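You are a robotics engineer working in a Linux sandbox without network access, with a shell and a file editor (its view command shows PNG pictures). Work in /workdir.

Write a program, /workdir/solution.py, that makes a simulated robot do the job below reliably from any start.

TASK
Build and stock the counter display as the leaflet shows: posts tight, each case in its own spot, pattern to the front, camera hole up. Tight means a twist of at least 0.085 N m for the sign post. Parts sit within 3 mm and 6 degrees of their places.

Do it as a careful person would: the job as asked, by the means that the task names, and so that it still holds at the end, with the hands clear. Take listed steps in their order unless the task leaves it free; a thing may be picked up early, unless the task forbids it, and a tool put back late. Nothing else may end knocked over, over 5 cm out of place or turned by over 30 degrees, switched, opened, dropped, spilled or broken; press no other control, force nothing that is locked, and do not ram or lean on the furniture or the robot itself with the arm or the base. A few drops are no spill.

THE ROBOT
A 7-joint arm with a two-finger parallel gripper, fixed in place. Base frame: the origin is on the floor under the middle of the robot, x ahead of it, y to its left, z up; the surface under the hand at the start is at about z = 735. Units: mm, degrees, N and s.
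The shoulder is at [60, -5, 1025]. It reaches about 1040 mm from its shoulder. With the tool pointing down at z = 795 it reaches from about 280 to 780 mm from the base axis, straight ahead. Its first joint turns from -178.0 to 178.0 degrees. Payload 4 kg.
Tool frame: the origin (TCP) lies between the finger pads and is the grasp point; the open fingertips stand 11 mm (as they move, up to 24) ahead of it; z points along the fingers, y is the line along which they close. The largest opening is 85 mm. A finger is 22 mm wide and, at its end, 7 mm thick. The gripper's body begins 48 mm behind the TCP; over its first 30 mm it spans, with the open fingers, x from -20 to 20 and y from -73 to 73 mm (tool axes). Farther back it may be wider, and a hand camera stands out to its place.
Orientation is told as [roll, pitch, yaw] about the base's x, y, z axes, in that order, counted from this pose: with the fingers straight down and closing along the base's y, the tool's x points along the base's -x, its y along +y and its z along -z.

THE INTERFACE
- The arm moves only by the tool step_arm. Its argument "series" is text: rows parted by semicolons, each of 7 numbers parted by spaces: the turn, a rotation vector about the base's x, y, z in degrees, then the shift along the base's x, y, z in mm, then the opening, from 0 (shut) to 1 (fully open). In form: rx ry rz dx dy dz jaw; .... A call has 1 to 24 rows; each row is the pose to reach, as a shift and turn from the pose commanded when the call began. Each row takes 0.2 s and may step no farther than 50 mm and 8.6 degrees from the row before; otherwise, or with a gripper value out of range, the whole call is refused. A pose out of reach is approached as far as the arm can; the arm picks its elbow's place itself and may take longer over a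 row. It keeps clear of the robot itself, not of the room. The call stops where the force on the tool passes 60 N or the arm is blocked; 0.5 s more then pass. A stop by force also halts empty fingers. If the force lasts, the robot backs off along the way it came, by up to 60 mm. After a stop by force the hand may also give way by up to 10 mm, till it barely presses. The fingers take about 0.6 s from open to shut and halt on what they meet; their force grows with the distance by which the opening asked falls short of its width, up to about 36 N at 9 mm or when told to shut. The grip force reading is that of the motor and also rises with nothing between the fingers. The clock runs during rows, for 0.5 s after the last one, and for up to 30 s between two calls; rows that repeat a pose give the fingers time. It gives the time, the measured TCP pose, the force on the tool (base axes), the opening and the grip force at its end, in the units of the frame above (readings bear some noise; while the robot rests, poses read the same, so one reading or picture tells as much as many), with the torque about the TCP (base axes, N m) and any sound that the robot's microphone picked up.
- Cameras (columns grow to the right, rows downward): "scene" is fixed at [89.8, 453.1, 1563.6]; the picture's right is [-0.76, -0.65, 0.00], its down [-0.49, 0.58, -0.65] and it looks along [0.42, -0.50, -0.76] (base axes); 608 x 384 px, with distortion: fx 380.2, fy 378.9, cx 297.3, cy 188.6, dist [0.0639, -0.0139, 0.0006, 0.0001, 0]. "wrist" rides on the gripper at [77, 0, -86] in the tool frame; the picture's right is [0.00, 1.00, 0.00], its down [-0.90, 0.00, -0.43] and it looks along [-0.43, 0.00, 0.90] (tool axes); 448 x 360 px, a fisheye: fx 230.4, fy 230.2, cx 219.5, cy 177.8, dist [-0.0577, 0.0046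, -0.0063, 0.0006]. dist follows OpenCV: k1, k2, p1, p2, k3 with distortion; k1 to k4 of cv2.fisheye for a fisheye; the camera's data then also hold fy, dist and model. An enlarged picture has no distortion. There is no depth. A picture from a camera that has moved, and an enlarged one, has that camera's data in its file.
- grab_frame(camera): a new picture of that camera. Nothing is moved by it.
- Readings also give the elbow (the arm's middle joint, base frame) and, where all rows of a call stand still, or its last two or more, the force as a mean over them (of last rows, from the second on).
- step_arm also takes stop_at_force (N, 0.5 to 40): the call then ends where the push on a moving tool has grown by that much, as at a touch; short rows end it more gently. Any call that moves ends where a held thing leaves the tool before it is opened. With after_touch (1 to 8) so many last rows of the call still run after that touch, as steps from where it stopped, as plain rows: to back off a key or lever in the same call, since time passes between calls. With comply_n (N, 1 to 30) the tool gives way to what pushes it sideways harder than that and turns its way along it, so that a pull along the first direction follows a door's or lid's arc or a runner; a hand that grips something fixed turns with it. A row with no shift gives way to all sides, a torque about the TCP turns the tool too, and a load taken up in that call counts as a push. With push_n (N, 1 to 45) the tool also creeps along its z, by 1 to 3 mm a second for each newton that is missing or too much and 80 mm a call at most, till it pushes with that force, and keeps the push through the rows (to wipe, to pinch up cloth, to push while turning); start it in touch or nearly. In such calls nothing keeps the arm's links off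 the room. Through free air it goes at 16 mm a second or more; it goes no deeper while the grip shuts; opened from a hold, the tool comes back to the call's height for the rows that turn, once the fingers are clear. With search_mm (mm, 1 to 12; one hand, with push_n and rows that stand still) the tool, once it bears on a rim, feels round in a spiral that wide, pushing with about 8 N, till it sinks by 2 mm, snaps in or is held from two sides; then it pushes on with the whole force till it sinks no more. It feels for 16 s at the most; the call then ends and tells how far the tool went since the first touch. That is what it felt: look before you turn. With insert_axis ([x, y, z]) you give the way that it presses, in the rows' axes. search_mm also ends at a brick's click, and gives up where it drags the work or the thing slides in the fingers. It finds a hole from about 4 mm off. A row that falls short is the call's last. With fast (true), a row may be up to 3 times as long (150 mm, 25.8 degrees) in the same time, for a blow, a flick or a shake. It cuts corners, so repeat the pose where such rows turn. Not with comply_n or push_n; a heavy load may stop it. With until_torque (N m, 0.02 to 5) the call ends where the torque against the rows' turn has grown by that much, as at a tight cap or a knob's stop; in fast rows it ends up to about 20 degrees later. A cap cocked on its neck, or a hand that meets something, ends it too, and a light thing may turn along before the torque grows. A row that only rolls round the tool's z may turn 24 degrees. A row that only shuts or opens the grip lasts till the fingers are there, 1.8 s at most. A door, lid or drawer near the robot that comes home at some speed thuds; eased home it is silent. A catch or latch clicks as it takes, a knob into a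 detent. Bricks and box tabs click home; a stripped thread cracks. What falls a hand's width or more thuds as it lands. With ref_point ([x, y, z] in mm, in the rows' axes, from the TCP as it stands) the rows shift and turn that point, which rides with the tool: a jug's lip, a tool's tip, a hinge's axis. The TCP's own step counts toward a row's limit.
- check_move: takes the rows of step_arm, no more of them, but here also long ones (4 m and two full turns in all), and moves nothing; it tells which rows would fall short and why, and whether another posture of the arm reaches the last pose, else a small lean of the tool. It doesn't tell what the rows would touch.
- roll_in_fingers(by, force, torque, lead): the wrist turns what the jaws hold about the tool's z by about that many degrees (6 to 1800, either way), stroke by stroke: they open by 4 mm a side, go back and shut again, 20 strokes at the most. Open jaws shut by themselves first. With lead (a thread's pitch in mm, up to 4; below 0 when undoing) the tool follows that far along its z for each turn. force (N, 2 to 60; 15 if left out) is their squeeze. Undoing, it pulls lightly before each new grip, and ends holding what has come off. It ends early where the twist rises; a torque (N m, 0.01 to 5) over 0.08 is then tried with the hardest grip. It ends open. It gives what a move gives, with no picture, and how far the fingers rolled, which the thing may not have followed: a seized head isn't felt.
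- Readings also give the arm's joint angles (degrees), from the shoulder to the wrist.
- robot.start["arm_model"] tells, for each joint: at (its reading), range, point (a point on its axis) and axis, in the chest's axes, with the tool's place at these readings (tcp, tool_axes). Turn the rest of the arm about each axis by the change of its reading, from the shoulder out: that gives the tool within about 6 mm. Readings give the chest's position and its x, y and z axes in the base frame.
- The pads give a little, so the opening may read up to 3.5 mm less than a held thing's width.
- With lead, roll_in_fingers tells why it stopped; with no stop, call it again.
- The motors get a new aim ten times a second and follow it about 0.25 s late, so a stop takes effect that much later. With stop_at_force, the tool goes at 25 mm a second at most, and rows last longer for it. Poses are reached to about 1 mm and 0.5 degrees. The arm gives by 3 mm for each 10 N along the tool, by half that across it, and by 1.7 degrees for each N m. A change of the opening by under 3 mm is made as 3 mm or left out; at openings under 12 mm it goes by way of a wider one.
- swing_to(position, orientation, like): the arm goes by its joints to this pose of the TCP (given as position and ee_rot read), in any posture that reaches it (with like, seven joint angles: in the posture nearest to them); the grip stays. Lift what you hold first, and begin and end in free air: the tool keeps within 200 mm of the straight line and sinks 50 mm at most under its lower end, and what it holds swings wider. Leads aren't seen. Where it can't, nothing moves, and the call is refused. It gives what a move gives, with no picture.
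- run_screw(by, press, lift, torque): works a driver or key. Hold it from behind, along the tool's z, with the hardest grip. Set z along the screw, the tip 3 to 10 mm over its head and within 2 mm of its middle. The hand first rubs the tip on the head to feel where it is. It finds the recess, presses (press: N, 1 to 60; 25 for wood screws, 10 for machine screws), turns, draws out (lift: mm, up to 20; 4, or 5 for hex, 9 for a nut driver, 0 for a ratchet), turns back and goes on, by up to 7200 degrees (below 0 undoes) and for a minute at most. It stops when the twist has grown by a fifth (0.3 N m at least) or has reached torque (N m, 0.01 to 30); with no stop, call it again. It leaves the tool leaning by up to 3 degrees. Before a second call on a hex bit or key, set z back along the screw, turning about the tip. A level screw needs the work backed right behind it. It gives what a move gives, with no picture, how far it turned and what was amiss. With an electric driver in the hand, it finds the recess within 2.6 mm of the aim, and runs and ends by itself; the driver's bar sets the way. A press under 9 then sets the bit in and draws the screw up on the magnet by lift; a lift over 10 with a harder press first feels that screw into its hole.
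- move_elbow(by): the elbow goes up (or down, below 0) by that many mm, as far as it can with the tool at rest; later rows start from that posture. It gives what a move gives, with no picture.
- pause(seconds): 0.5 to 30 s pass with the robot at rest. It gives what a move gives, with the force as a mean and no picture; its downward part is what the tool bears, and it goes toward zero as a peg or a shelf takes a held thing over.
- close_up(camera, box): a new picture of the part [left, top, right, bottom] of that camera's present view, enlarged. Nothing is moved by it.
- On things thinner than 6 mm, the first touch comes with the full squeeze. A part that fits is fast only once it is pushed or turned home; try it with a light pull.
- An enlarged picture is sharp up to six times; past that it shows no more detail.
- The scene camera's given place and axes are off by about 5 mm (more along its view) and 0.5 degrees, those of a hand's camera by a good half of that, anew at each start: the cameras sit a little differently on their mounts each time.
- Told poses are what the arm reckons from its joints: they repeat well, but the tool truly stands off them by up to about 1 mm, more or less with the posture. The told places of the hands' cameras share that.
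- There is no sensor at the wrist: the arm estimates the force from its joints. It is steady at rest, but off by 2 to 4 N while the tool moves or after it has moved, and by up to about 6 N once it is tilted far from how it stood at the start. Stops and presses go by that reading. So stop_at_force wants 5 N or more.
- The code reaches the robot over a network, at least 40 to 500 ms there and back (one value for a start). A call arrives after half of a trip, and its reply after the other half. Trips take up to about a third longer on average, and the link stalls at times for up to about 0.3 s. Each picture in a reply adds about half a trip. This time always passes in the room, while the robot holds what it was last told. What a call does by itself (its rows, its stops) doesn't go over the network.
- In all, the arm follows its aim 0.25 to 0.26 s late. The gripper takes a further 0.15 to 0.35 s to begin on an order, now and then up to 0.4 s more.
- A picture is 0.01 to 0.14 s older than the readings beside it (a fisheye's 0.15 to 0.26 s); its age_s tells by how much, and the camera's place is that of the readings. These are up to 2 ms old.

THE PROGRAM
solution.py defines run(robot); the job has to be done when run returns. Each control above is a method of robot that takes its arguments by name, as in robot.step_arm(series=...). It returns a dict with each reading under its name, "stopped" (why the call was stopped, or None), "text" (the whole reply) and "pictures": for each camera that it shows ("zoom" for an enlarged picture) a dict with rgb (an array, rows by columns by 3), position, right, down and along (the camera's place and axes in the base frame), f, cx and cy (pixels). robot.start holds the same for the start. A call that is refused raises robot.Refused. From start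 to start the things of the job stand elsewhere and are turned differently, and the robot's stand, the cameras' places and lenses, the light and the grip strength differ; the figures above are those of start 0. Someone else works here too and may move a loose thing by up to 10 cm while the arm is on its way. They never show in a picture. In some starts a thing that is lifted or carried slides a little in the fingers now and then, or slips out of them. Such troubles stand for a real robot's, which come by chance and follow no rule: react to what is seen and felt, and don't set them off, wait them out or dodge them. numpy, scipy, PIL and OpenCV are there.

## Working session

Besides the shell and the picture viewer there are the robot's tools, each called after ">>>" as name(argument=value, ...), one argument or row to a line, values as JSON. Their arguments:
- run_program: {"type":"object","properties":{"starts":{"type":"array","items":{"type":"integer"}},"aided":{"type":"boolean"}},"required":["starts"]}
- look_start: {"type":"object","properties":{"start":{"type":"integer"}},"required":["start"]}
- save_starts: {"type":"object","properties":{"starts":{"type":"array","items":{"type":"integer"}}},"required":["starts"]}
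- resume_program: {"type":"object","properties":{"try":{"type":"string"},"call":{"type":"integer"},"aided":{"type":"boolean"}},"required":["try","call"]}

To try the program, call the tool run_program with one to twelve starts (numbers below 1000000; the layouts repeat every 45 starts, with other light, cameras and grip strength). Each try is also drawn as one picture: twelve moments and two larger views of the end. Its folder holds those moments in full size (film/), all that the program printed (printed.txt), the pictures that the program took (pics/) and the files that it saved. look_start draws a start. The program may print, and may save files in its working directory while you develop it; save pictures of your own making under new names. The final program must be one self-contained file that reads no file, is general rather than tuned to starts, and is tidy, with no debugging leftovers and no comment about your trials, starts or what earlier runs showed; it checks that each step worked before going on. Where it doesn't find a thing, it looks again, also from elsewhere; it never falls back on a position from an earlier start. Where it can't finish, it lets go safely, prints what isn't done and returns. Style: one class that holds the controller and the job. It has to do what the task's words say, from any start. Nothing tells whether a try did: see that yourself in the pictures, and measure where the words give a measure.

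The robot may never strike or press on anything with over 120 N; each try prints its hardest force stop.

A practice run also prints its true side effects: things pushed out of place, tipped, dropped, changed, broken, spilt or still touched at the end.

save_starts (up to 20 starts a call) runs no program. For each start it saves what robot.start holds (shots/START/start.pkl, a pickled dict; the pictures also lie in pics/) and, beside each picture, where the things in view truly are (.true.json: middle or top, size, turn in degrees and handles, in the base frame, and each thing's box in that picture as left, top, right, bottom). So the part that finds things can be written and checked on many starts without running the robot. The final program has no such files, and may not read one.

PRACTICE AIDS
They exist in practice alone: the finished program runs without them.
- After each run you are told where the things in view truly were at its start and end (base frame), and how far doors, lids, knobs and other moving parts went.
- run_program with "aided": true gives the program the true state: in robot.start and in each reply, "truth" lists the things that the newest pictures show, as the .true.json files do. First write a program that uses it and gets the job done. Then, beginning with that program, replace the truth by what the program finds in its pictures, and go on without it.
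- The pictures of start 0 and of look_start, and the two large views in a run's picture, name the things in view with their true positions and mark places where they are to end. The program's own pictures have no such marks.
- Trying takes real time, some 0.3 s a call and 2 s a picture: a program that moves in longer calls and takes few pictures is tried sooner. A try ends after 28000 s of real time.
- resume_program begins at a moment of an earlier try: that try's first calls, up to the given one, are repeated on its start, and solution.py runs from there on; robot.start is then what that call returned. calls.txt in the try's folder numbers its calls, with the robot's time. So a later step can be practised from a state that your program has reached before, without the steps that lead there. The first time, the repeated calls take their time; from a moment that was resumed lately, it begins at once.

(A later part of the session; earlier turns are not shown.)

>>> run_program(
  starts=[46,55,59,63,47,53,61,64],
)

```text
start 46: the program ran to its end; ended at 2809 s after 1109 calls; force stops 0; side effects: none; picture: runs/040_start46/film.png
truly, at the start (base frame, mm): display plinth middle [371.0, 379.0, 756.0], turned -45.0 degrees; white riser middle [510.0, 52.0, 774.0], turned -52.0 degrees; white riser middle [397.0, 69.0, 774.0], turned 0.0 degrees; display shelf middle [260.0, 270.0, 749.0], turned -45.0 degrees; header sign middle [627.0, 133.0, 782.0], turned 45.0 degrees; yellow price card middle [493.0, 162.0, 770.0], turned -45.0 degrees; red offer card middle [529.0, 197.0, 770.0], turned -45.0 degrees; purple case holder middle [90.0, 425.0, 754.0], turned 125.0 degrees; teal wave phone case middle [92.0, 630.0, 822.0], turned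 -45.0 degrees; purple case holder middle [117.0, 465.0, 754.0], turned -45.0 degrees; orange dotted phone case middle [-15.0, 525.0, 822.0], turned -45.0 degrees; purple case holder middle [153.0, 501.0, 754.0], turned -45.0 degrees; yellow star phone case middle [128.0, 665.0, 822.0], turned -45.0 degrees; purple case holder middle [188.0, 536.0, 754.0], turned -45.0 degrees; white heart phone case middle [21.0, 560.0, 822.0], turned -45.0 degrees; purple case holder middle [224.0, 571.0, 754.0], turned -45.0 degrees
truly, at the end (base frame, mm): display plinth middle [375.0, 380.0, 756.0], turned -47.0 degrees; white riser middle [499.0, 290.0, 792.0], turned -47.0 degrees; white riser middle [293.0, 508.0, 792.0], turned 133.0 degrees; display shelf middle [396.0, 399.0, 827.0], turned 133.0 degrees; header sign middle [428.0, 429.0, 1019.0], turned 133.0 degrees; yellow price card middle [274.0, 387.0, 772.0], turned -47.0 degrees; red offer card middle [377.0, 278.0, 772.0], turned -46.0 degrees; purple case holder middle [354.0, 359.0, 772.0], turned 133.0 degrees; teal wave phone case middle [326.0, 471.0, 912.0], turned -46.0 degrees; purple case holder middle [422.0, 286.0, 772.0], turned -47.0 degrees; orange dotted phone case middle [395.0, 399.0, 912.0], turned -47.0 degrees; purple case holder middle [396.0, 399.0, 842.0], turned -47.0 degrees; yellow star phone case middle [466.0, 326.0, 912.0], turned -47.0 degrees; purple case holder middle [465.0, 326.0, 842.0], turned -47.0 degrees; white heart phone case middle [285.0, 431.0, 842.0], turned -46.0 degrees; purple case holder middle [285.0, 432.0, 772.0], turned 134.0 degrees
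1 post [78] slid [ 0.  -0.2 -6.7 -0.  -0.  -0. ]
9 holder [370] slid [ 1.1  0.3 -3.4 -0.1  0.  -0.2]
12 case [482] caught 13 [483] search>-2ok
13 case [523] slid [ 2.9 -0.2  1.4  0.1 -1.1  0.5] [528] caught 7 [529] search>-6ok
14 case [573] caught 15 [574] search>-1ok
15 case [615] caught 5 [616] search>-1 [622] slid [-0.7 -0.1  2.9 -0.5  0.8 -0.4] [630] caught 12 [631] search>2ok
16 case case: the part was not seen from close by
16 case [687] found [-399.   36.   92.] up [-0.86 -0.03 -0.51]
16 case case: the part cannot be gripped where it lies
16 case [752] found [106. -13. 155.] up [ 0.06 -0.14 -0.99]
16 case case: the part cannot be gripped where it lies
16 case [801] found [-14. -28. 149.] up [-0.04 -0.07 -1.  ]
16 case case: the part cannot be gripped where it lies
16 case [852] found [-14. -34. 150.] up [-0.05 -0.02 -1.  ]
16 case case: the part cannot be gripped where it lies
16 case [893] found [-11. -40.   5.] up [ 0.03 -0.03  1.  ]
16 case case: the part cannot be gripped where it lies
16 case [941] found [-10. -28. 157.] up [ 0.01 -0.01 -1.  ]
16 case case: the part cannot be gripped where it lies
not done: [16] calls 1109

start 55: the program ran to its end; ended at 1850 s after 872 calls; force stops 0; side effects: none; picture: runs/040_start55/film.png
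truly, at the start (base frame, mm): display plinth middle [474.0, 339.0, 756.0], turned -45.0 degrees; white riser middle [600.0, 16.0, 774.0], turned 8.0 degrees; white riser middle [559.0, 81.0, 774.0], turned 8.0 degrees; display shelf middle [364.0, 230.0, 749.0], turned -45.0 degrees; header sign middle [732.0, 95.0, 782.0], turned 45.0 degrees; yellow price card middle [598.0, 124.0, 770.0], turned -45.0 degrees; red offer card middle [633.0, 159.0, 770.0], turned -45.0 degrees; purple case holder middle [184.0, 389.0, 754.0], turned -45.0 degrees; teal wave phone case middle [193.0, 589.0, 822.0], turned -45.0 degrees; purple case holder middle [219.0, 424.0, 754.0], turned -45.0 degrees; orange dotted phone case middle [87.0, 483.0, 822.0], turned -45.0 degrees; purple case holder middle [255.0, 460.0, 754.0], turned -45.0 degrees; yellow star phone case middle [228.0, 624.0, 822.0], turned -45.0 degrees; purple case holder middle [284.0, 520.0, 754.0], turned -81.0 degrees; white heart phone case middle [122.0, 518.0, 822.0], turned -45.0 degrees; purple case holder middle [588.0, 509.0, 748.0], turned 37.0 degrees
truly, at the end (base frame, mm): display plinth middle [474.0, 340.0, 756.0], turned -45.0 degrees; white riser middle [601.0, 254.0, 792.0], turned -45.0 degrees; white riser middle [388.0, 466.0, 792.0], turned 135.0 degrees; display shelf middle [495.0, 360.0, 827.0], turned 135.0 degrees; header sign middle [525.0, 390.0, 1019.0], turned 135.0 degrees; yellow price card middle [374.0, 347.0, 772.0], turned -45.0 degrees; red offer card middle [479.0, 238.0, 772.0], turned -45.0 degrees; purple case holder middle [453.0, 319.0, 772.0], turned 135.0 degrees; teal wave phone case middle [424.0, 432.0, 912.0], turned -45.0 degrees; purple case holder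 middle [382.0, 390.0, 772.0], turned 135.0 degrees; orange dotted phone case middle [495.0, 360.0, 912.0], turned -45.0 degrees; purple case holder middle [566.0, 290.0, 842.0], turned -45.0 degrees; yellow star phone case middle [566.0, 290.0, 912.0], turned -45.0 degrees; purple case holder middle [424.0, 431.0, 842.0], turned 135.0 degrees; white heart phone case middle [383.0, 390.0, 842.0], turned -45.0 degrees; purple case holder middle [495.0, 360.0, 842.0], turned -45.0 degrees
1 post [88] caught 12
12 case case: the part was not seen from close by
12 case [509] found [-375.  -19.  -11.] up [-0.01  0.03  1.  ]
13 case [596] slid [-2.2 -0.3 -5.8 -0.1  0.2  0.4]
14 case [640] slid [-0.4 -0.  -3.   0.1 -0.5  0.7]
16 case [712] slid [-1.7  0.2 -4.2  0.1 -0.5  0.9]
not done: [] calls 872

start 59: the program ran to its end; ended at 2668 s after 1600 calls; force stops 0; side effects: none; picture: runs/040_start59/film.png
truly, at the start (base frame, mm): display plinth middle [480.0, 279.0, 756.0], turned -45.0 degrees; white riser middle [583.0, -59.0, 774.0], turned 154.0 degrees; white riser middle [524.0, -36.0, 774.0], turned 110.0 degrees; display shelf middle [370.0, 170.0, 749.0], turned -45.0 degrees; header sign middle [738.0, 35.0, 782.0], turned 45.0 degrees; yellow price card middle [604.0, 63.0, 770.0], turned -45.0 degrees; red offer card middle [639.0, 99.0, 770.0], turned -45.0 degrees; purple case holder middle [197.0, 334.0, 754.0], turned 131.0 degrees; teal wave phone case middle [200.0, 529.0, 822.0], turned -45.0 degrees; purple case holder middle [226.0, 365.0, 754.0], turned -45.0 degrees; orange dotted phone case middle [94.0, 423.0, 822.0], turned -45.0 degrees; purple case holder middle [261.0, 400.0, 754.0], turned -45.0 degrees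; yellow star phone case middle [235.0, 564.0, 822.0], turned -45.0 degrees; purple case holder middle [297.0, 435.0, 754.0], turned -45.0 degrees; white heart phone case middle [129.0, 459.0, 822.0], turned -45.0 degrees; purple case holder middle [574.0, 463.0, 748.0], turned 161.0 degrees
truly, at the end (base frame, mm): display plinth middle [481.0, 281.0, 756.0], turned -45.0 degrees; display shelf middle [501.0, 301.0, 827.0], turned 134.0 degrees; header sign middle [533.0, 331.0, 1019.0], turned 135.0 degrees; yellow price card middle [380.0, 286.0, 772.0], turned -45.0 degrees; red offer card middle [485.0, 179.0, 772.0], turned -45.0 degrees; purple case holder middle [452.0, 252.0, 776.0], turned -50.0 degrees; teal wave phone case middle [432.0, 372.0, 912.0], turned -46.0 degrees; purple case holder middle [530.0, 188.0, 772.0], turned 135.0 degrees; orange dotted phone case middle [501.0, 301.0, 912.0], turned -45.0 degrees; purple case holder middle [389.0, 330.0, 772.0], turned 135.0 degrees; yellow star phone case middle [571.0, 230.0, 912.0], turned -46.0 degrees; purple case holder middle [571.0, 230.0, 842.0], turned -45.0 degrees; white heart phone case middle [343.0, 405.0, 804.0], turned 74.0 degrees; purple case holder middle [431.0, 373.0, 842.0], turned 134.0 degrees; blue flower phone case middle [271.0, 599.0, 822.0], turned -45.0 degrees; purple case holder middle [501.0, 301.0, 842.0], turned -45.0 degrees
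.2, -145.2, 100.0, -118.7] [949] swing [58.2, -145.2, 100.0, -118.7] [949] swing [58.2, -145.2, 100.0, -118.7] [949] swing [58.2, -145.2, 100.0, -118.7] [949] swing [58.2, -145.2, 100.0, -118.7] [949] swing [58.2, -145.2, 100.0, -118.7] [949] swing [58.2, -145.2, 100.0, -118.7] [949] swing [58.2, -145.2, 100.0, -118.7] [949] swing [58.2, -145.2, 100.0, -118.7]
9 holder holder: the part would not line up [967] swing [67.8, -143.6, 109.4, -115.1] [968] swing [66.9, -143.6, 108.7, -115.4] [969] swing [65.9, -144.1, 107.7, -115.8] [970] swing [65.0, -144.3, 106.7, -116.3] [971] swing [63.7, -144.4, 106.1, -116.5] [972] swing [63.1, -144.6, 105.3, -116.9] [973] swing [62.5, -145.0, 104.8, -117.0] [974] swing [61.7, -144.7, 104.2, -117.4] [975] swing [60.6, -144.7, 103.0, -117.8] [976] swing [60.0, -145.3, 102.4, -118.1] [977] swing [59.4, -145.2, 101.8, -118.2] [978] swing [58.9, -145.3, 101.2, -118.4] [979] swing [58.2, -145.7, 100.5, -118.6] [979] swing [58.2, -145.7, 100.5, -118.6] [979] swing [58.2, -145.7, 100.5, -118.6] [979] swing [58.2, -145.7, 100.5, -118.6] [979] swing [58.2, -145.7, 100.5, -118.6] [979] swing [58.2, -145.7, 100.5, -118.6] [979] swing [58.2, -145.7, 100.5, -118.6] [979] swing [58.2, -145.7, 100.5, -118.6] [979] swing [58.2, -145.7, 100.5, -118.6] [979] swing [58.2, -145.7, 100.5, -118.6] [979] swing [58.2, -145.7, 100.5, -118.6] [979] swing [58.2, -145.7, 100.5, -118.6] [979] swing [58.2, -145.7, 100.5, -118.6] [979] swing [58.2, -145.7, 100.5, -118.6] [979] swing [58.2, -145.7, 100.5, -118.6] [979] swing [58.2, -145.7, 100.5, -118.6] [979] swing [58.2, -145.7, 100.5, -118.6] [979] swing [58.2, -145.7, 100.5, -118.6]
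17 case [997] swing [26.9, -93.8, 100.6, -155.0]
15 case case: the part does not sit right
15 case [1149] found [-168.   -7.   64.] up [ 0.05 -0.9  -0.43]
15 case case: the part cannot be gripped where it lies
15 case [1183] found [-361. -120.   -7.] up [ 0.07 -0.02  1.  ]
15 case case: the part was not seen from close by
15 case [1222] found [-223.  -52.   55.] up [ 0.96 -0.24 -0.1 ]
15 case case: the part cannot be gripped where it lies
15 case [1261] found [-351. -177.  136.] up [ 0.08 -0.07 -0.99]
15 case case: the part cannot be gripped where it lies
15 case [1301] found [-127.  -25.   97.] up [-0.83  0.28 -0.48]
15 case case: the part cannot be gripped where it lies
15 case [1334] found [-313.   55.    6.] up [-0.17 -0.99  0.01]
15 case case: the part cannot be gripped where it lies
not done: [9, 15, 16] calls 1390

start 63: the program ran to its end; ended at 4261 s after 1733 calls; force stops 0; side effects: none; picture: runs/040_start63/film.png
truly, at the start (base frame, mm): display plinth middle [441.0, 383.0, 756.0], turned -45.0 degrees; white riser middle [467.0, 76.0, 774.0], turned -47.0 degrees; white riser middle [549.0, 68.0, 774.0], turned -25.0 degrees; display shelf middle [332.0, 273.0, 749.0], turned -45.0 degrees; header sign middle [700.0, 139.0, 782.0], turned 45.0 degrees; yellow price card middle [565.0, 167.0, 770.0], turned -45.0 degrees; red offer card middle [601.0, 203.0, 770.0], turned -45.0 degrees; purple case holder middle [151.0, 432.0, 754.0], turned -45.0 degrees; teal wave phone case middle [160.0, 632.0, 822.0], turned -45.0 degrees; purple case holder middle [186.0, 467.0, 754.0], turned -45.0 degrees; orange dotted phone case middle [54.0, 525.0, 822.0], turned -45.0 degrees; purple case holder middle [222.0, 503.0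, 754.0], turned -45.0 degrees; yellow star phone case middle [195.0, 667.0, 822.0], turned -45.0 degrees; purple case holder middle [270.0, 561.0, 754.0], turned 69.0 degrees; white heart phone case middle [89.0, 561.0, 822.0], turned -45.0 degrees; purple case holder middle [569.0, 546.0, 748.0], turned -123.0 degrees
truly, at the end (base frame, mm): display plinth middle [444.0, 385.0, 756.0], turned -44.0 degrees; white riser middle [405.0, 462.0, 768.0], turned 156.0 degrees; white riser middle [603.0, 271.0, 766.0], turned -45.0 degrees; display shelf middle [542.0, 327.0, 778.0], turned 136.0 degrees; header sign middle [493.0, 437.0, 1019.0], turned 136.0 degrees; yellow price card middle [343.0, 387.0, 772.0], turned -44.0 degrees; red offer card middle [571.0, 181.0, 758.0], turned -43.0 degrees; purple case holder middle [351.0, 432.0, 772.0], turned 136.0 degrees; teal wave phone case middle [118.0, 640.0, 771.0], turned 34.0 degrees; purple case holder middle [613.0, 258.0, 799.0], turned -44.0 degrees; orange dotted phone case middle [54.0, 525.0, 822.0], turned -45.0 degrees; purple case holder middle [542.0, 328.0, 792.0], turned 136.0 degrees; yellow star phone case middle [195.0, 667.0, 822.0], turned -45.0 degrees; purple case holder middle [470.0, 397.0, 786.0], turned -45.0 degrees; white heart phone case middle [351.0, 433.0, 842.0], turned -44.0 degrees; purple case holder middle [423.0, 363.0, 772.0], turned 136.0 degrees
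und [128. 244.  -9.] up [0.03 0.97 0.26]
3 riser riser: the part cannot be gripped where it lies
3 riser [1142] found [131. 243.  -9.] up [0.07 0.97 0.24]
3 riser riser: the part cannot be gripped where it lies
16 case case: the part was not seen from close by
16 case [1215] found [103. -43. 154.] up [ 0.01  0.11 -0.99]
16 case case: the part cannot be gripped where it lies
16 case [1237] found [-101.   28.   78.] up [ 0.01 -0.    1.  ]
16 case case: the part was not seen from close by
16 case [1265] found [87. 32. 72.] up [-0.08  0.1   0.99]
16 case case: the part was not seen from close by
16 case [1293] found [  9. -28. 154.] up [ 0.05 -0.01 -1.  ]
16 case case: the part cannot be gripped where it lies
16 case [1317] found [111.  35. 214.] up [ 0.01 -0.03 -1.  ]
16 case case: the part cannot be gripped where it lies
16 case [1344] found [ 97. -14. 149.] up [ 0.   -0.14 -0.99]
16 case case: the part cannot be gripped where it lies
17 case case: the part was not seen from close by
17 case [1373] found [-583.  -57.  -19.] up [0.04 1.   0.01]
17 case case: the part cannot be gripped where it lies
17 case [1393] found [-467. -153.  -11.] up [ 0.06 -1.   -0.03]
17 case case: the part cannot be gripped where it lies
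17 case [1414] found [-466. -152.  -12.] up [ 0.02 -1.   -0.02]
17 case case: the part cannot be gripped where it lies
17 case [1438] found [-582.  -59.  -18.] up [0.06 1.   0.02]
17 case case: the part cannot be gripped where it lies
17 case [1460] found [-466. -152.  -14.] up [ 0.01  1.   -0.03]
17 case case: the part cannot be gripped where it lies
17 case [1484] found [-465. -153.  -15.] up [-0.    1.   -0.03]
17 case case: the part cannot be gripped where it lies
19 card [1560] LEFT card: the part slipped out
19 card [1569] found [233. -35.  -1.] up [-0.01  1.    0.05]
19 card card: the part cannot be gripped where it lies
19 card [1593] found [233. -35.  -1.] up [0.02 1.   0.05]
19 card card: the part cannot be gripped where it lies
19 card [1618] found [234. -81.   1.] up [ 0.02 -1.   -0.05]
19 card card: the part cannot be gripped where it lies
19 card [1643] found [233. -35.  -1.] up [0.02 1.   0.05]
19 card card: the part cannot be gripped where it lies
19 card [1669] found [233. -35.  -2.] up [0.02 1.   0.05]
19 card card: the part cannot be gripped where it lies
19 card [1694] found [233. -34.  -1.] up [0.02 1.   0.05]
19 card card: the part cannot be gripped where it lies
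not done: [2, 3, 4, 5, 6, 7, 12, 13, 14, 16, 17, 19] calls 1733

start 47: the program ran to its end; ended at 1849 s after 845 calls; force stops 0; side effects: none; picture: runs/040_start47/film.png
truly, at the start (base frame, mm): display plinth middle [438.0, 375.0, 756.0], turned -45.0 degrees; white riser middle [457.0, 125.0, 774.0], turned -25.0 degrees; white riser middle [547.0, 16.0, 774.0], turned -38.0 degrees; display shelf middle [329.0, 265.0, 749.0], turned -45.0 degrees; header sign middle [697.0, 131.0, 782.0], turned 45.0 degrees; yellow price card middle [562.0, 159.0, 770.0], turned -45.0 degrees; red offer card middle [598.0, 194.0, 770.0], turned -45.0 degrees; purple case holder middle [148.0, 424.0, 754.0], turned -45.0 degrees; teal wave phone case middle [158.0, 624.0, 822.0], turned -45.0 degrees; purple case holder middle [184.0, 460.0, 754.0], turned -45.0 degrees; orange dotted phone case middle [51.0, 518.0, 822.0], turned -45.0 degrees; purple case holder middle [219.0, 495.0, 754.0], turned -45.0 degrees; yellow star phone case middle [193.0, 660.0, 822.0], turned -45.0 degrees; purple case holder middle [255.0, 530.0, 754.0], turned -45.0 degrees; white heart phone case middle [87.0, 553.0, 822.0], turned -45.0 degrees; purple case holder middle [349.0, 652.0, 753.0], turned -99.0 degrees
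truly, at the end (base frame, mm): display plinth middle [439.0, 376.0, 756.0], turned -45.0 degrees; white riser middle [352.0, 501.0, 792.0], turned 135.0 degrees; white riser middle [565.0, 290.0, 792.0], turned -45.0 degrees; display shelf middle [458.0, 396.0, 827.0], turned 135.0 degrees; header sign middle [490.0, 427.0, 1019.0], turned 135.0 degrees; yellow price card middle [338.0, 380.0, 772.0], turned -45.0 degrees; red offer card middle [445.0, 276.0, 772.0], turned -45.0 degrees; purple case holder middle [418.0, 355.0, 772.0], turned 135.0 degrees; teal wave phone case middle [388.0, 466.0, 912.0], turned -45.0 degrees; purple case holder middle [347.0, 425.0, 772.0], turned 135.0 degrees; orange dotted phone case middle [457.0, 396.0, 912.0], turned -45.0 degrees; purple case holder middle [529.0, 325.0, 842.0], turned -45.0 degrees; yellow star phone case middle [529.0, 326.0, 912.0], turned -45.0 degrees; purple case holder middle [458.0, 396.0, 842.0], turned 135.0 degrees; white heart phone case middle [346.0, 425.0, 842.0], turned -45.0 degrees; purple case holder middle [387.0, 466.0, 842.0], turned 135.0 degrees
10 holder [391] cost 181 parks
13 case [541] caught 10 [542] search>-6ok
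16 case [646] slid [-1.3  0.1 -5.  -0.5 -0.6  0.4] [661] caught 6 [662] search>0 [676] caught 4 [677] search>0 [690] caught 3
not done: [] calls 845

start 53: the program ran to its end; ended at 2014 s after 1081 calls; force stops 0; side effects: none; picture: runs/040_start53/film.png
truly, at the start (base frame, mm): display plinth middle [403.0, 410.0, 756.0], turned -45.0 degrees; white riser middle [452.0, 115.0, 774.0], turned 63.0 degrees; white riser middle [520.0, 110.0, 774.0], turned -59.0 degrees; display shelf middle [293.0, 301.0, 749.0], turned -45.0 degrees; header sign middle [661.0, 166.0, 782.0], turned 45.0 degrees; yellow price card middle [527.0, 194.0, 770.0], turned -45.0 degrees; red offer card middle [562.0, 230.0, 770.0], turned -45.0 degrees; purple case holder middle [113.0, 460.0, 754.0], turned -45.0 degrees; teal wave phone case middle [122.0, 660.0, 822.0], turned -45.0 degrees; purple case holder middle [148.0, 495.0, 754.0], turned -45.0 degrees; orange dotted phone case middle [16.0, 553.0, 822.0], turned -45.0 degrees; purple case holder middle [184.0, 530.0, 754.0], turned -45.0 degrees; yellow star phone case middle [158.0, 695.0, 822.0], turned -45.0 degrees; purple case holder middle [219.0, 566.0, 754.0], turned -45.0 degrees; white heart phone case middle [51.0, 589.0, 822.0], turned -45.0 degrees; purple case holder middle [413.0, 674.0, 748.0], turned 105.0 degrees
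truly, at the end (base frame, mm): display plinth middle [405.0, 412.0, 756.0], turned -45.0 degrees; white riser middle [531.0, 327.0, 792.0], turned -45.0 degrees; display shelf middle [425.0, 432.0, 827.0], turned 135.0 degrees; header sign middle [455.0, 464.0, 1019.0], turned 135.0 degrees; yellow price card middle [304.0, 416.0, 772.0], turned -45.0 degrees; red offer card middle [411.0, 311.0, 772.0], turned -45.0 degrees; purple case holder middle [312.0, 461.0, 772.0], turned -45.0 degrees; teal wave phone case middle [353.0, 502.0, 912.0], turned -45.0 degrees; purple case holder middle [496.0, 362.0, 842.0], turned -45.0 degrees; orange dotted phone case middle [15.0, 553.0, 822.0], turned -45.0 degrees; purple case holder middle [425.0, 432.0, 842.0], turned -44.0 degrees; yellow star phone case middle [496.0, 362.0, 912.0], turned -45.0 degrees; purple case holder middle [354.0, 502.0, 842.0], turned 135.0 degrees; white heart phone case middle [312.0, 461.0, 842.0], turned -45.0 degrees; purple case holder middle [454.0, 321.0, 772.0], turned -44.0 degrees; blue flower phone case middle [193.0, 730.0, 822.0], turned -45.0 degrees
1 post [89] caught 12
3 riser [160] LEFT riser: the part slipped out
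3 riser [170] found [139. -52.   1.] up [ 0. -0.  1.]
7 holder [338] slid [ 1.6  0.2  0.2  0.2  3.6 -0.2]
10 holder holder: there is no free route
12 case [532] caught 16 [533] search>-0ok
13 case case: the part would not line up
13 case case: the part would not line up
13 case case: the part would not line up
13 case case: the part would not line up
13 case case: the part would not line up
13 case case: the part would not line up
13 case case: the part would not line up
14 case [823] caught 20 [831] caught 3 [852] slid [-2.  -0.3 -2.7  0.3 -0.   0.7]
16 case case: the part was not seen from close by
16 case [935] found [  2. -30.   7.] up [ 0.02 -0.07  1.  ]
not done: [13] calls 1081

start 61: the program ran to its end; ended at 2960 s after 1231 calls; force stops 0; side effects: none; picture: runs/040_start61/film.png
truly, at the start (base frame, mm): display plinth middle [439.0, 316.0, 756.0], turned -45.0 degrees; white riser middle [588.0, -30.0, 774.0], turned 71.0 degrees; white riser middle [529.0, -11.0, 774.0], turned 150.0 degrees; display shelf middle [329.0, 206.0, 749.0], turned -45.0 degrees; header sign middle [697.0, 71.0, 782.0], turned 45.0 degrees; yellow price card middle [562.0, 100.0, 770.0], turned -45.0 degrees; red offer card middle [598.0, 135.0, 770.0], turned -45.0 degrees; purple case holder middle [147.0, 346.0, 754.0], turned -56.0 degrees; teal wave phone case middle [159.0, 566.0, 822.0], turned -45.0 degrees; purple case holder middle [185.0, 401.0, 754.0], turned -45.0 degrees; orange dotted phone case middle [53.0, 460.0, 822.0], turned -45.0 degrees; purple case holder middle [228.0, 427.0, 754.0], turned 124.0 degrees; yellow star phone case middle [194.0, 601.0, 822.0], turned -45.0 degrees; purple case holder middle [256.0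, 472.0, 754.0], turned -45.0 degrees; white heart phone case middle [88.0, 495.0, 822.0], turned -45.0 degrees; purple case holder middle [429.0, 561.0, 751.0], turned 21.0 degrees
truly, at the end (base frame, mm): display plinth middle [444.0, 373.0, 764.0], turned -47.0 degrees; white riser middle [589.0, -30.0, 774.0], turned 71.0 degrees; white riser middle [291.0, 375.0, 774.0], turned -77.0 degrees; display shelf middle [329.0, 206.0, 749.0], turned -45.0 degrees; header sign middle [697.0, 71.0, 782.0], turned 45.0 degrees; yellow price card middle [538.0, 77.0, 753.0], turned -45.0 degrees; red offer card middle [598.0, 135.0, 770.0], turned -45.0 degrees; purple case holder middle [147.0, 346.0, 754.0], turned -56.0 degrees; teal wave phone case middle [159.0, 566.0, 822.0], turned -45.0 degrees; purple case holder middle [185.0, 401.0, 754.0], turned -45.0 degrees; orange dotted phone case middle [53.0, 460.0, 822.0], turned -45.0 degrees; purple case holder middle [228.0, 427.0, 754.0], turned 124.0 degrees; yellow star phone case middle [195.0, 601.0, 822.0], turned -45.0 degrees; purple case holder middle [489.0, 278.0, 777.0], turned -47.0 degrees; white heart phone case middle [88.0, 495.0, 822.0], turned -45.0 degrees; purple case holder middle [439.0, 568.0, 748.0], turned 22.0 degrees
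: row 1 steps farther than a row can; nothin [369] swing [125.8, -137.4, 144.9, -75.6]
1 post post: the plinth was not seen
1 post post: the plinth was not seen
1 post post: the plinth was not seen
2 riser [451] swing [39.0, -112.1, 123.4, -162.2] riser: the plinth was not seen
2 riser riser: the plinth was not seen
2 riser riser: the part was not seen in the hand
2 riser riser: the plinth was not seen
2 riser riser: the plinth was not seen
2 riser riser: the plinth was not seen
2 riser riser: the plinth was not seen [554] LEFT
3 riser riser: the plinth was not seen
3 riser riser: the plinth was not seen
3 riser riser: the plinth was not seen
3 riser riser: the plinth was not seen
3 riser riser: the plinth was not seen
3 riser riser: the plinth was not seen
3 riser riser: the plinth was not seen
8 holder holder: there is no free route
8 holder holder: there is no free route
8 holder holder: there is no free route
8 holder holder: there is no free route
8 holder holder: there is no free route
8 holder holder: there is no free route
8 holder holder: there is no free route
9 holder holder: there is no free route
9 holder holder: there is no free route
9 holder holder: there is no free route
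9 holder holder: there is no free route
9 holder holder: there is no free route
9 holder holder: there is no free route
9 holder holder: there is no free route
10 holder [779] caught 11 [800] caught 4 [819] caught 8 [835] caught 8 [851] caught 8 holder: the plinth was not seen
10 holder holder: the plinth was not seen
10 holder [885] slid [ 2.5 -0.1 -0.7 -0.3  5.5 -0.1] [895] caught 8 [909] caught 6 holder: the part does not sit right
10 holder [949] found [101. -31.   5.] up [ 0.   -0.1   0.99]
10 holder holder: the plinth was not seen
10 holder holder: the plinth was not seen
10 holder holder: the plinth was not seen
10 holder holder: the plinth was not seen
18 card card: the plinth was not seen
18 card card: the plinth was not seen
18 card card: the plinth was not seen
18 card card: the plinth was not seen
18 card card: the plinth was not seen
18 card card: the plinth was not seen
18 card card: the plinth was not seen
19 card card: the plinth was not seen
19 card card: the plinth was not seen
19 card card: the plinth was not seen
19 card card: the plinth was not seen
19 card card: the plinth was not seen
19 card card: the plinth was not seen
19 card card: the plinth was not seen
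not done: [0, 1, 2, 3, 4, 5, 6, 7, 8, 9, 10, 11, 12, 13, 14, 15, 16, 17, 18, 19] calls 1230

start 64: the program ran to its end; ended at 2693 s after 1037 calls; force stops 0; side effects: none; picture: runs/040_start64/film.png
truly, at the start (base frame, mm): display plinth middle [403.0, 339.0, 756.0], turned -45.0 degrees; white riser middle [470.0, 74.0, 774.0], turned 23.0 degrees; white riser middle [518.0, -42.0, 774.0], turned -176.0 degrees; display shelf middle [293.0, 230.0, 749.0], turned -45.0 degrees; header sign middle [661.0, 95.0, 782.0], turned 45.0 degrees; yellow price card middle [527.0, 124.0, 770.0], turned -45.0 degrees; red offer card middle [562.0, 159.0, 770.0], turned -45.0 degrees; purple case holder middle [113.0, 389.0, 754.0], turned -45.0 degrees; teal wave phone case middle [122.0, 589.0, 822.0], turned -45.0 degrees; purple case holder middle [148.0, 424.0, 754.0], turned -45.0 degrees; orange dotted phone case middle [16.0, 483.0, 822.0], turned -45.0 degrees; purple case holder middle [184.0, 460.0, 754.0], turned -45.0 degrees; yellow star phone case middle [158.0, 624.0, 822.0], turned -45.0 degrees; purple case holder middle [219.0, 495.0, 754.0], turned -45.0 degrees; white heart phone case middle [51.0, 518.0, 822.0], turned -45.0 degrees; purple case holder middle [515.0, 509.0, 748.0], turned 34.0 degrees
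truly, at the end (base frame, mm): display plinth middle [404.0, 342.0, 756.0], turned -44.0 degrees; white riser middle [316.0, 466.0, 792.0], turned 136.0 degrees; white riser middle [531.0, 257.0, 792.0], turned 136.0 degrees; display shelf middle [424.0, 361.0, 827.0], turned 136.0 degrees; header sign middle [454.0, 393.0, 1019.0], turned 136.0 degrees; yellow price card middle [303.0, 344.0, 772.0], turned -44.0 degrees; red offer card middle [411.0, 241.0, 772.0], turned -44.0 degrees; purple case holder middle [496.0, 292.0, 842.0], turned -44.0 degrees; teal wave phone case middle [353.0, 431.0, 912.0], turned -45.0 degrees; purple case holder middle [312.0, 390.0, 772.0], turned -44.0 degrees; orange dotted phone case middle [423.0, 361.0, 912.0], turned -44.0 degrees; purple case holder middle [455.0, 250.0, 772.0], turned -44.0 degrees; yellow star phone case middle [496.0, 292.0, 912.0], turned -44.0 degrees; purple case holder middle [383.0, 320.0, 772.0], turned 136.0 degrees; white heart phone case middle [312.0, 390.0, 842.0], turned -44.0 degrees; purple case holder middle [424.0, 361.0, 842.0], turned -44.0 degrees
7 holder [293] slid [ 1.8  0.8 -0.4  0.2  3.1 -0.2]
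11 sign [428] slid [-0.4 -0.8 -5.7  0.1  0.4  0. ]
12 case [464] slid [ 2.4  0.4 -7.  -0.1  8.8 -1. ] [478] caught 10 [479] search>-2
16 case case: the part was not seen from close by
16 case [635] found [100. -39.   7.] up [0.01 0.17 0.99]
16 case case: the part cannot be gripped where it lies
16 case [677] found [ 97. -33.   7.] up [-0.03 -0.12  0.99]
16 case case: the part cannot be gripped where it lies
16 case [719] found [ 91. -42.   8.] up [-0.1  -0.18  0.98]
16 case case: the part was not seen from close by
16 case [768] found [104.  -9. 157.] up [ 0.04 -0.18 -0.98]
16 case case: the part cannot be gripped where it lies
16 case [814] found [-13. -27.  15.] up [-0.02 -0.07  1.  ]
16 case case: the part was not seen from close by
16 case [873] found [ 89. -45. 160.] up [-0.08  0.11 -0.99]
16 case case: the part cannot be gripped where it lies
17 case case: there is no free route
17 case case: there is no free route
17 case case: there is no free route
17 case case: there is no free route
17 case case: there is no free route
17 case case: there is no free route
17 case case: there is no free route
18 card [924] caught 18 [955] slid [-0.3  2.1 -3.  -0.2 -0.  -0.1]
not done: [16, 17] calls 1037
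```

```bash
cd /workdir; ls runs | tail -12; cat dev/lg.sh; cat runs/040_start61/printed.txt | cut -c1-600 | head -20
```

```text
038_start2
038_start8
039_start0
039_start2
040_start46
040_start47
040_start53
040_start55
040_start59
040_start61
040_start63
040_start64
#!/bin/sh
# usage: lg.sh run [grep -v pattern]
sed 's/np.float64//; s/; the commanded pose.*got//; s/the force on the tool changed by as much as was asked/FORCE/; s/  */ /g; s/ j (array.*//' /workdir/runs/$1/log.txt | cut -c1-190 | grep -v "^ File\|^ [a-z~^]*[.(=]\|^ *~\|^Traceback\|saved at\|^$" | grep -v "${2:-XXXX}"
0 post post: the part slid down
0 post [52] slid [-1.  -1.7  2.9 -0.1 -9.1  0. ] [64] caught 15 [68] slid [-1.  -1.7  5.7 -0.2 -0.  -0. ] post: a move was stopped: the arm falls short
0 post post: the plinth was not seen [82] LEFT
0 post [93] found [-107.   99.    4.] up [-0. -0.  1.]
0 post post: the plinth was not seen
0 post post: the plinth was not seen
0 post post: the plinth was not seen
0 post post: the plinth was not seen
1 post [171] caught 17 [177] caught 16 [182] caught 17 [186] caught 17 [191] caught 17 [196] caught 17 [203] caught 17 [208] caught 17 [213] caught 17 [218] caught 16 [219] caught 400 post: the plinth was not seen
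1 post post: the plinth was not seen
1 post post: the post did not get tight
1 post [351] found [-63.  12.  27.] up [ 0.99 -0.   -0.12]
1 post post: step_arm was refused: row 1 steps farther than a row can; nothin [369] swing [125.8, -137.4, 144.9, -75.6]
1 post post: the plinth was not seen
1 post post: the plinth was not seen
1 post post: the plinth was not seen
2 riser [451] swing [39.0, -112.1, 123.4, -162.2] riser: the plinth was not seen
2 riser riser: the plinth was not seen
2 riser riser: the part was not seen in the hand
2 riser riser: the plinth was not seen
```

```bash
cd /workdir/dev; cat src/f_1find.py
```

```text
    # ------------------------------------------------------------ finding things

    @staticmethod
    def new_part(kind, colour, place, carrier=None):
        return SimpleNamespace(kind=kind, colour=colour, shape=SHAPES[kind], pose=place, carrier=carrier,
                               share=0.0, lost=False, parked=0)

    def new_stand(self, kind, place, contents):
        """The tray or the rack, and after it the parts that stand in it."""
        stand = self.new_part(kind, 'wood', place)
        return [stand] + [self.new_part(name, colour, place @ spot_, stand) for name, colour, spot_ in contents]

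    def forget(self, part):
        self.parts = [other for other in self.parts if other is not part]

    def loose(self, kind):
        """The parts of a kind that stand upright by themselves."""
        return [part for part in self.parts if part.kind == kind and part.carrier is None and part.pose[2, 2] > 0.995
                and part is not self.held and not part.lost]

    def surest(self, view, options, spread=(3, 3, 3, 0.7, 0.7, 2.5)):
        """Of several guesses, each a list of parts, the one that fits the view best, moved to fit."""
        for members in options:
            change, share = self.fit([view], members, spread)
            for part in members:
                part.pose, part.share = change @ part.pose, share
        best = max(options, key=lambda members: members[0].share, default=None)
        return best if best and best[0].share >= SURE_FIT else None

    def find_plinth(self, view, middle, reach):
        guesses = spot(view, SHAPES['plinth'].face, 'wood', self.deck, middle, reach, 3)
        best = self.surest(view, [[self.new_part('plinth', 'wood', guess @ pose(turn=turn * UP))]
                                  for guess in guesses for turn in (0, 180)])
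        return best and best[0]

    def find_tray(self, view, middle, reach):
        guesses = spot(view, SHAPES['tray'].face, 'wood', self.deck - 2, middle, reach, 2)
        best = self.surest(view, [self.new_stand('tray', guess @ pose(turn=turn * UP), TRAY)
                                  for guess in guesses if norm((guess - self.plinth.pose)[:2, 3]) > 170
                                  for turn in (0, 90, 180, 270)])
        if best:
            self.tray = best[0]
            self.parts += best
            self.shift(self.tray, levelled(self.tray.pose, self.deck - 2) @ inv(self.tray.pose))
            leaflet_stand = box((-170, 0, 0), (230, 40, 305))[None]
            self.keep_out += list(moved(self.tray.pose @ pose((0, 150, -22), (-25, 0, 0)), leaflet_stand))

    def find_rack(self, view, middle, reach):
        """Finds the rack by one of its cases, trying that case in each slot."""
        for colour in ('teal', 'green', 'blue', 'yellow', 'orange'):
            for guess in spot(view, SHAPES['case'].face, colour, MAT + 6, middle, reach, 1):
                if guess[:3, 1] @ self.plinth.pose[:3, 1] < 0:
                    guess = guess @ pose(turn=180 * UP)
                options = [self.new_stand('rack', guess @ inv(slot), RACK) for _, _, slot in RACK]
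                self.surest(view, options, (5, 5, 3, 0.4, 0.4, 2.5))
                for members in sorted(options, key=lambda members: -members[0].share):
                    if members[0].share >= SURE_FIT and self.name_cases(view, members[1:]):
                        self.rack = members[0]
                        self.parts += members
                        return

    @staticmethod
    def name_cases(view, cases):
        """Names the cases by the colours of their tops. Tells whether each colour was there."""
        top = np.array(list(product(np.linspace(-30, 30, 13), (-3, 0, 3), [148])))
        colours = sample(view.image, np.array([project(view, apply(case.pose, top)) for case in cases]))
        votes = np.array([tinted(colours, name).mean(1) for name in CASE_COLOURS])
        names, columns = linear_sum_assignment(-votes)
        for name, column in zip(CASE_COLOURS, columns):
            cases[column].colour = name
        return votes[names, columns].min() > 0.3

    @staticmethod
    def settle(part):
        """Stands a loose part level on the mat or the bench, if it is nearly so. A lying post gets its x up."""
        if part.kind == 'post' and abs(part.pose[2, 2]) < 0.9:
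            part.pose = part.pose @ pose(turn=np.degrees(np.arctan2(part.pose[2, 1], part.pose[2, 0])) * UP)
        height = part.pose[2, 3]
        level = MAT if height > (MAT + BENCH) / 2 else BENCH
        if part.kind in LOOSE and angle(part.pose[:3, 2], UP) < 1.5 and abs(height - level) < 3:
            part.pose = levelled(part.pose, np.clip(height, level - 1.8, level + 1.2), part.shape.face[2])

    def find_loose(self, view, middle, reach, kinds=LOOSE):
        """Follows the loose parts round a place, forgets those that are gone and takes note of new ones."""
        for kind in kinds:
            for part in self.loose(kind):
                if norm(part.pose[:2, 3] - middle[:2]) < reach:
                    shown = len(self.outline(view, [part], np.eye(4))[0])
                    if shown > 60 and not self.measure(part, [view], SPREADS[kind], least=SURE_FIT):
                        self.forget(part)
                    self.settle(part)
        for kind in kinds:
            colour, count = LOOSE[kind]
            missing = count - sum(part.kind == kind for part in self.parts)
            guesses = spot(view, SHAPES[kind].face, colour, MAT, middle, reach, count + 3) if missing > 0 else []
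            fresh = [[self.new_part(kind, colour, guess)] for guess in guesses]
            self.surest(view, fresh, SPREADS[kind] + np.array((1, 1, 0, 0, 0, 1)))
            for part, in sorted(fresh, key=lambda members: -members[0].share):
                free = clearance(part.pose[None], part.shape.boxes, self.obstacles(self.held)[1:])[0] > -4
                if part.share >= SURE_FIT and free and missing > 0:
                    self.settle(part)
                    self.parts.append(part)
                    missing -= 1

    def calibrate(self):
        """Finds how the camera truly sits on the hand, from views of the plinth all round."""
        sights = []
        for height, roll, lean in ((270, 0, 0), (180, -95, 0), (180, 95, 0), (230, 0, 24), (230, 0, -20)):
            bearing = self.bearing(self.plinth.pose[:3, 3])
            tool = tool_pose((*(self.plinth.pose[:3, 3] + height * UP), *pose(turn=bearing * UP)[:2, 0] * lean,
                              bearing + 180 + roll))
            self.travel(tool)
            view = self.close_view(apply(self.plinth.pose, self.plinth.shape.corners))
            change, share = self.fit([view], [self.plinth], (5, 5, 5, 1.5, 1.5, 1.5))
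            if share < SURE_FIT:
                return False
            points = self.outline(view, [self.plinth], change)[0][::6]
            sights.append((view, apply(inv(change @ self.plinth.pose), points), project(view, points)))

        def misses(x):
            for view, _, _ in sights:
                view.camera = view.told @ pose(x[:3], x[3:6])
            place = self.plinth.pose @ pose(x[6:9], x[9:])
            return np.concatenate([(project(view, apply(place, points)) - pixels).ravel()
                                   for view, points, pixels in sights] + [x / (5, 5, 5, .5, .5, .5, 9, 9, 9, 2, 2, 2)])

        best = least_squares(misses, np.zeros(12))
        self.mount_error = pose(best.x[:3], best.x[3:6])
        place = self.plinth.pose @ pose(best.x[6:9], best.x[9:])
        self.deck = place[2, 3]
        self.plinth.pose = levelled(place, self.deck)
        return np.sqrt(np.mean(best.fun ** 2)) < 1.0

    def start_up(self):
        """Finds the plinth, looking round the bench if need be, and calibrates the camera on it."""
        self.rise_to(SURVEY_LEVEL + 20)
        self.raise_elbow(20)
        bearing = self.bearing(self.tool[:3, 3])
        for aside in (0, 0, 35, -35, 70, -70, 0):
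            place = apply(pose(self.shoulder, (bearing + aside) * UP), (420, 0, SURVEY_LEVEL + 20 - self.shoulder[2]))
            self.travel(tool_pose((*place, 0, 0, bearing + aside + 180)))
            self.plinth = self.find_plinth(self.wide_view(), place, 450)
            if self.plinth:
                self.parts = [self.plinth]
                self.travel(pose((self.plinth.pose - self.tool)[:3, 3] * (1, 1, 0)) @ self.tool)
                if self.calibrate():
                    for slot in (step.on[0] for step in self.steps if step.kind == 'card'):
                        slot.part = self.new_part('slot', None, self.plinth.pose @ slot.seat, self.plinth)
                        self.parts.append(slot.part)
                    return
                self.rise_to(SURVEY_LEVEL)
        raise RuntimeError('the plinth was not found')

    def find_again(self, stand):
        """Looks from well above for the plinth, the tray or the rack, which someone may have moved."""
        used = []
        for _ in range(3):
            used.append(self.vantage(stand.pose[:3, 3], 420, used, SURVEY_LEVEL - 30, stand))
            self.travel(used[-1])
            view, known = self.wide_view(), stand.pose
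            for reaches in ([3], [20, 6, 3], [60, 20, 6, 3]):
                for reach in reaches:
                    change, share = self.fit([view], self.family(stand), (reach, reach, 0.1, 0.01, 0.01, reach / 5))
                    self.shift(stand, change)
                if share >= GOOD_FIT and self.measure(stand, [view], STAND_SPREAD, least=FAIR_FIT):
                    return
                self.shift(stand, known @ inv(stand.pose))
        raise RuntimeError(f'the {stand.kind} was not found')

    def fallen_poses(self, part, views, middle, reach):
        """Guesses at a lost part: where it was, in a seat or a slot, or lying any way up on the mat or a stand."""
        guesses = [part.pose] + [self.plinth.pose @ step.seat for step in self.steps if step.kind == part.kind]
        guesses += [stand.pose @ place for stand, contents in ((self.tray, TRAY), (self.rack, RACK))
                    for kind, _, place in contents if kind == part.kind]
        for top, view, (level, tilt) in product(AXES, views, ((MAT, 0), (self.deck, 0), (self.deck + 18, 11))):
            rest = resting(part.shape, top)
            face = apply(rest, part.shape.corners).max(0)
            if part.kind == 'post':
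                face, rest = (SHOULDER / 2, 7, 6 if top[0] == 1 else STEADY), pose((SHOULDER / 2, 0, 6), (0, -90, 0))
            for guess in spot(view, face, part.colour, level, middle, reach, 4) if face[2] < STEADY else ():
                guesses += [guess @ pose(turn=turn * UP) @ pose(turn=(0, tilt, 0)) @ rest for turn in (0, 180)]
        centre = part.shape.corners.mean(0)
        known = [apply(other.pose, centre) for other in self.parts if other.kind == part.kind and other is not part]
        return [guess for guess in guesses if norm((apply(guess, centre) - middle)[:2]) < reach + 60
                and all(norm((apply(guess, centre) - place)[:2]) > 12 for place in known)]

    def find_lost(self, part):
        """Looks for a lost part from two sides, first round where it was and then patch by patch."""
        last = np.r_[apply(part.pose, part.shape.corners.mean(0))[:2], self.deck]
        size = norm(np.ptp(part.shape.corners, axis=0))
        level, used = self.deck + 40 + min(size, 260), []
        looks = [(last, 240 + size / 2), (last, 440)] + [(patch, 420) for patch in apply(self.plinth.pose, PATCHES)]
        for middle, distance in looks:
            views = []
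            for _ in range(2):
                with suppress(RuntimeError):
                    used.append(self.vantage(middle, distance, used[-3:], level, part))
                    self.travel(used[-1])
                    views.append(self.close_view(middle + ring(0.55 * distance, 0), 0))
            found = self.refit(part, views, self.fallen_poses(part, views, middle, distance / 2), FALLEN_ROUNDS)
            if found and (part.kind != 'post' or part.pose[2, 2] > 0.9 or self.find_ends(part)):
                part.carrier, part.lost, part.parked = None, False, 0
                return self.settle(part)
        raise RuntimeError('the part was not found')

    def find_ends(self, post):
        """Measures a lying post by close-ups of its ends, as its bright sides tell little. Tells if it is there."""
        used, views = [], []
        for _ in range(2):
            used.append(self.vantage(apply(post.pose, SHOULDER / 2 * UP), 240, used, subject=post))
            self.travel(used[-1])
            views += [self.close_view(apply(post.pose, ring(35, end))) for end in (10, SHOULDER + 10)]
        guesses = end_for_end(post.shape, [post.pose @ pose(along * UP) for along in both_ways(14, 28)])
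        return self.refit(post, views, guesses, FALLEN_ROUNDS[1:])

    def refit(self, part, views, guesses, rounds):
        """Gives a part the pose that explains the most edges, if that fits well. Long parts seldom turn over."""
        size, middle = np.ptp(part.shape.corners, axis=0), pose(part.shape.corners.mean(0))
        spread = np.r_[np.maximum((size + size.max()) / 45, 4),
                       np.minimum(900 / np.hypot(np.roll(size, 1), np.roll(size, 2)), 12)]
        obstacles, known, results = self.obstacles(part, self.held)[1:], part.pose, []
        has_front = len(HANDLING[part.kind].turns) == 1
        for scale, by_chance, kept in rounds:
            results = []
            for part.pose in guesses:
                change, share = self.fit(views, [part], scale * spread, about=part.pose @ middle)
                place = change @ part.pose
                sunk = clearance(place[None], part.shape.boxes, obstacles)[0] < (-4 if part.kind in (*LOOSE, 'post') else -19)
                share -= 0.5 * (sunk or apply(place, part.shape.edges[:, 0])[:, 2].min() < BENCH - 4)
                length = sum(self.outline(view, [part], change)[2].sum() for view in views)
                likely = 1 + size.max() / 3000 * place[2, 2] + 0.1 * place[:3, 0] @ known[:3, 0] * has_front
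                results.append(((share - by_chance) * length * likely, share, place))
            results = sorted(results, key=lambda result: -result[0])[:kept]
            guesses = end_for_end(part.shape, [place for _, _, place in results])
        found = bool(results) and results[0][1] >= FAIR_FIT
        part.pose = results[0][2] if found else known
        return found

    def complete(self):
        counts = [sum(part.kind == kind for part in self.parts) >= count for kind, (_, count) in LOOSE.items()]
        return all(counts) and self.tray is not None and self.rack is not None

    def survey(self, enough):
        """Looks over the bench, patch by patch and then from other sides, until enough is known."""
        used = {}
        for patch in PATCHES * 3:
            if enough():
                return True
            middle = apply(self.plinth.pose, patch)
            with suppress(RuntimeError):
                tool = self.vantage(middle, 400, used.setdefault(patch, []), SURVEY_LEVEL - 30)
                used[patch].append(tool)
                if self.tray is None:
                    self.rise_to(SURVEY_LEVEL - 10)
                self.travel(tool)
                if self.tray is None or self.rack is None:
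                    view = self.wide_view()
                    if self.tray is None:
                        self.find_tray(view, middle, 260)
                    if self.rack is None:
                        self.find_rack(view, middle, 260)
                self.find_loose(self.close_view(middle + ring(200, 0), 0), middle, 220)
        return enough()
```

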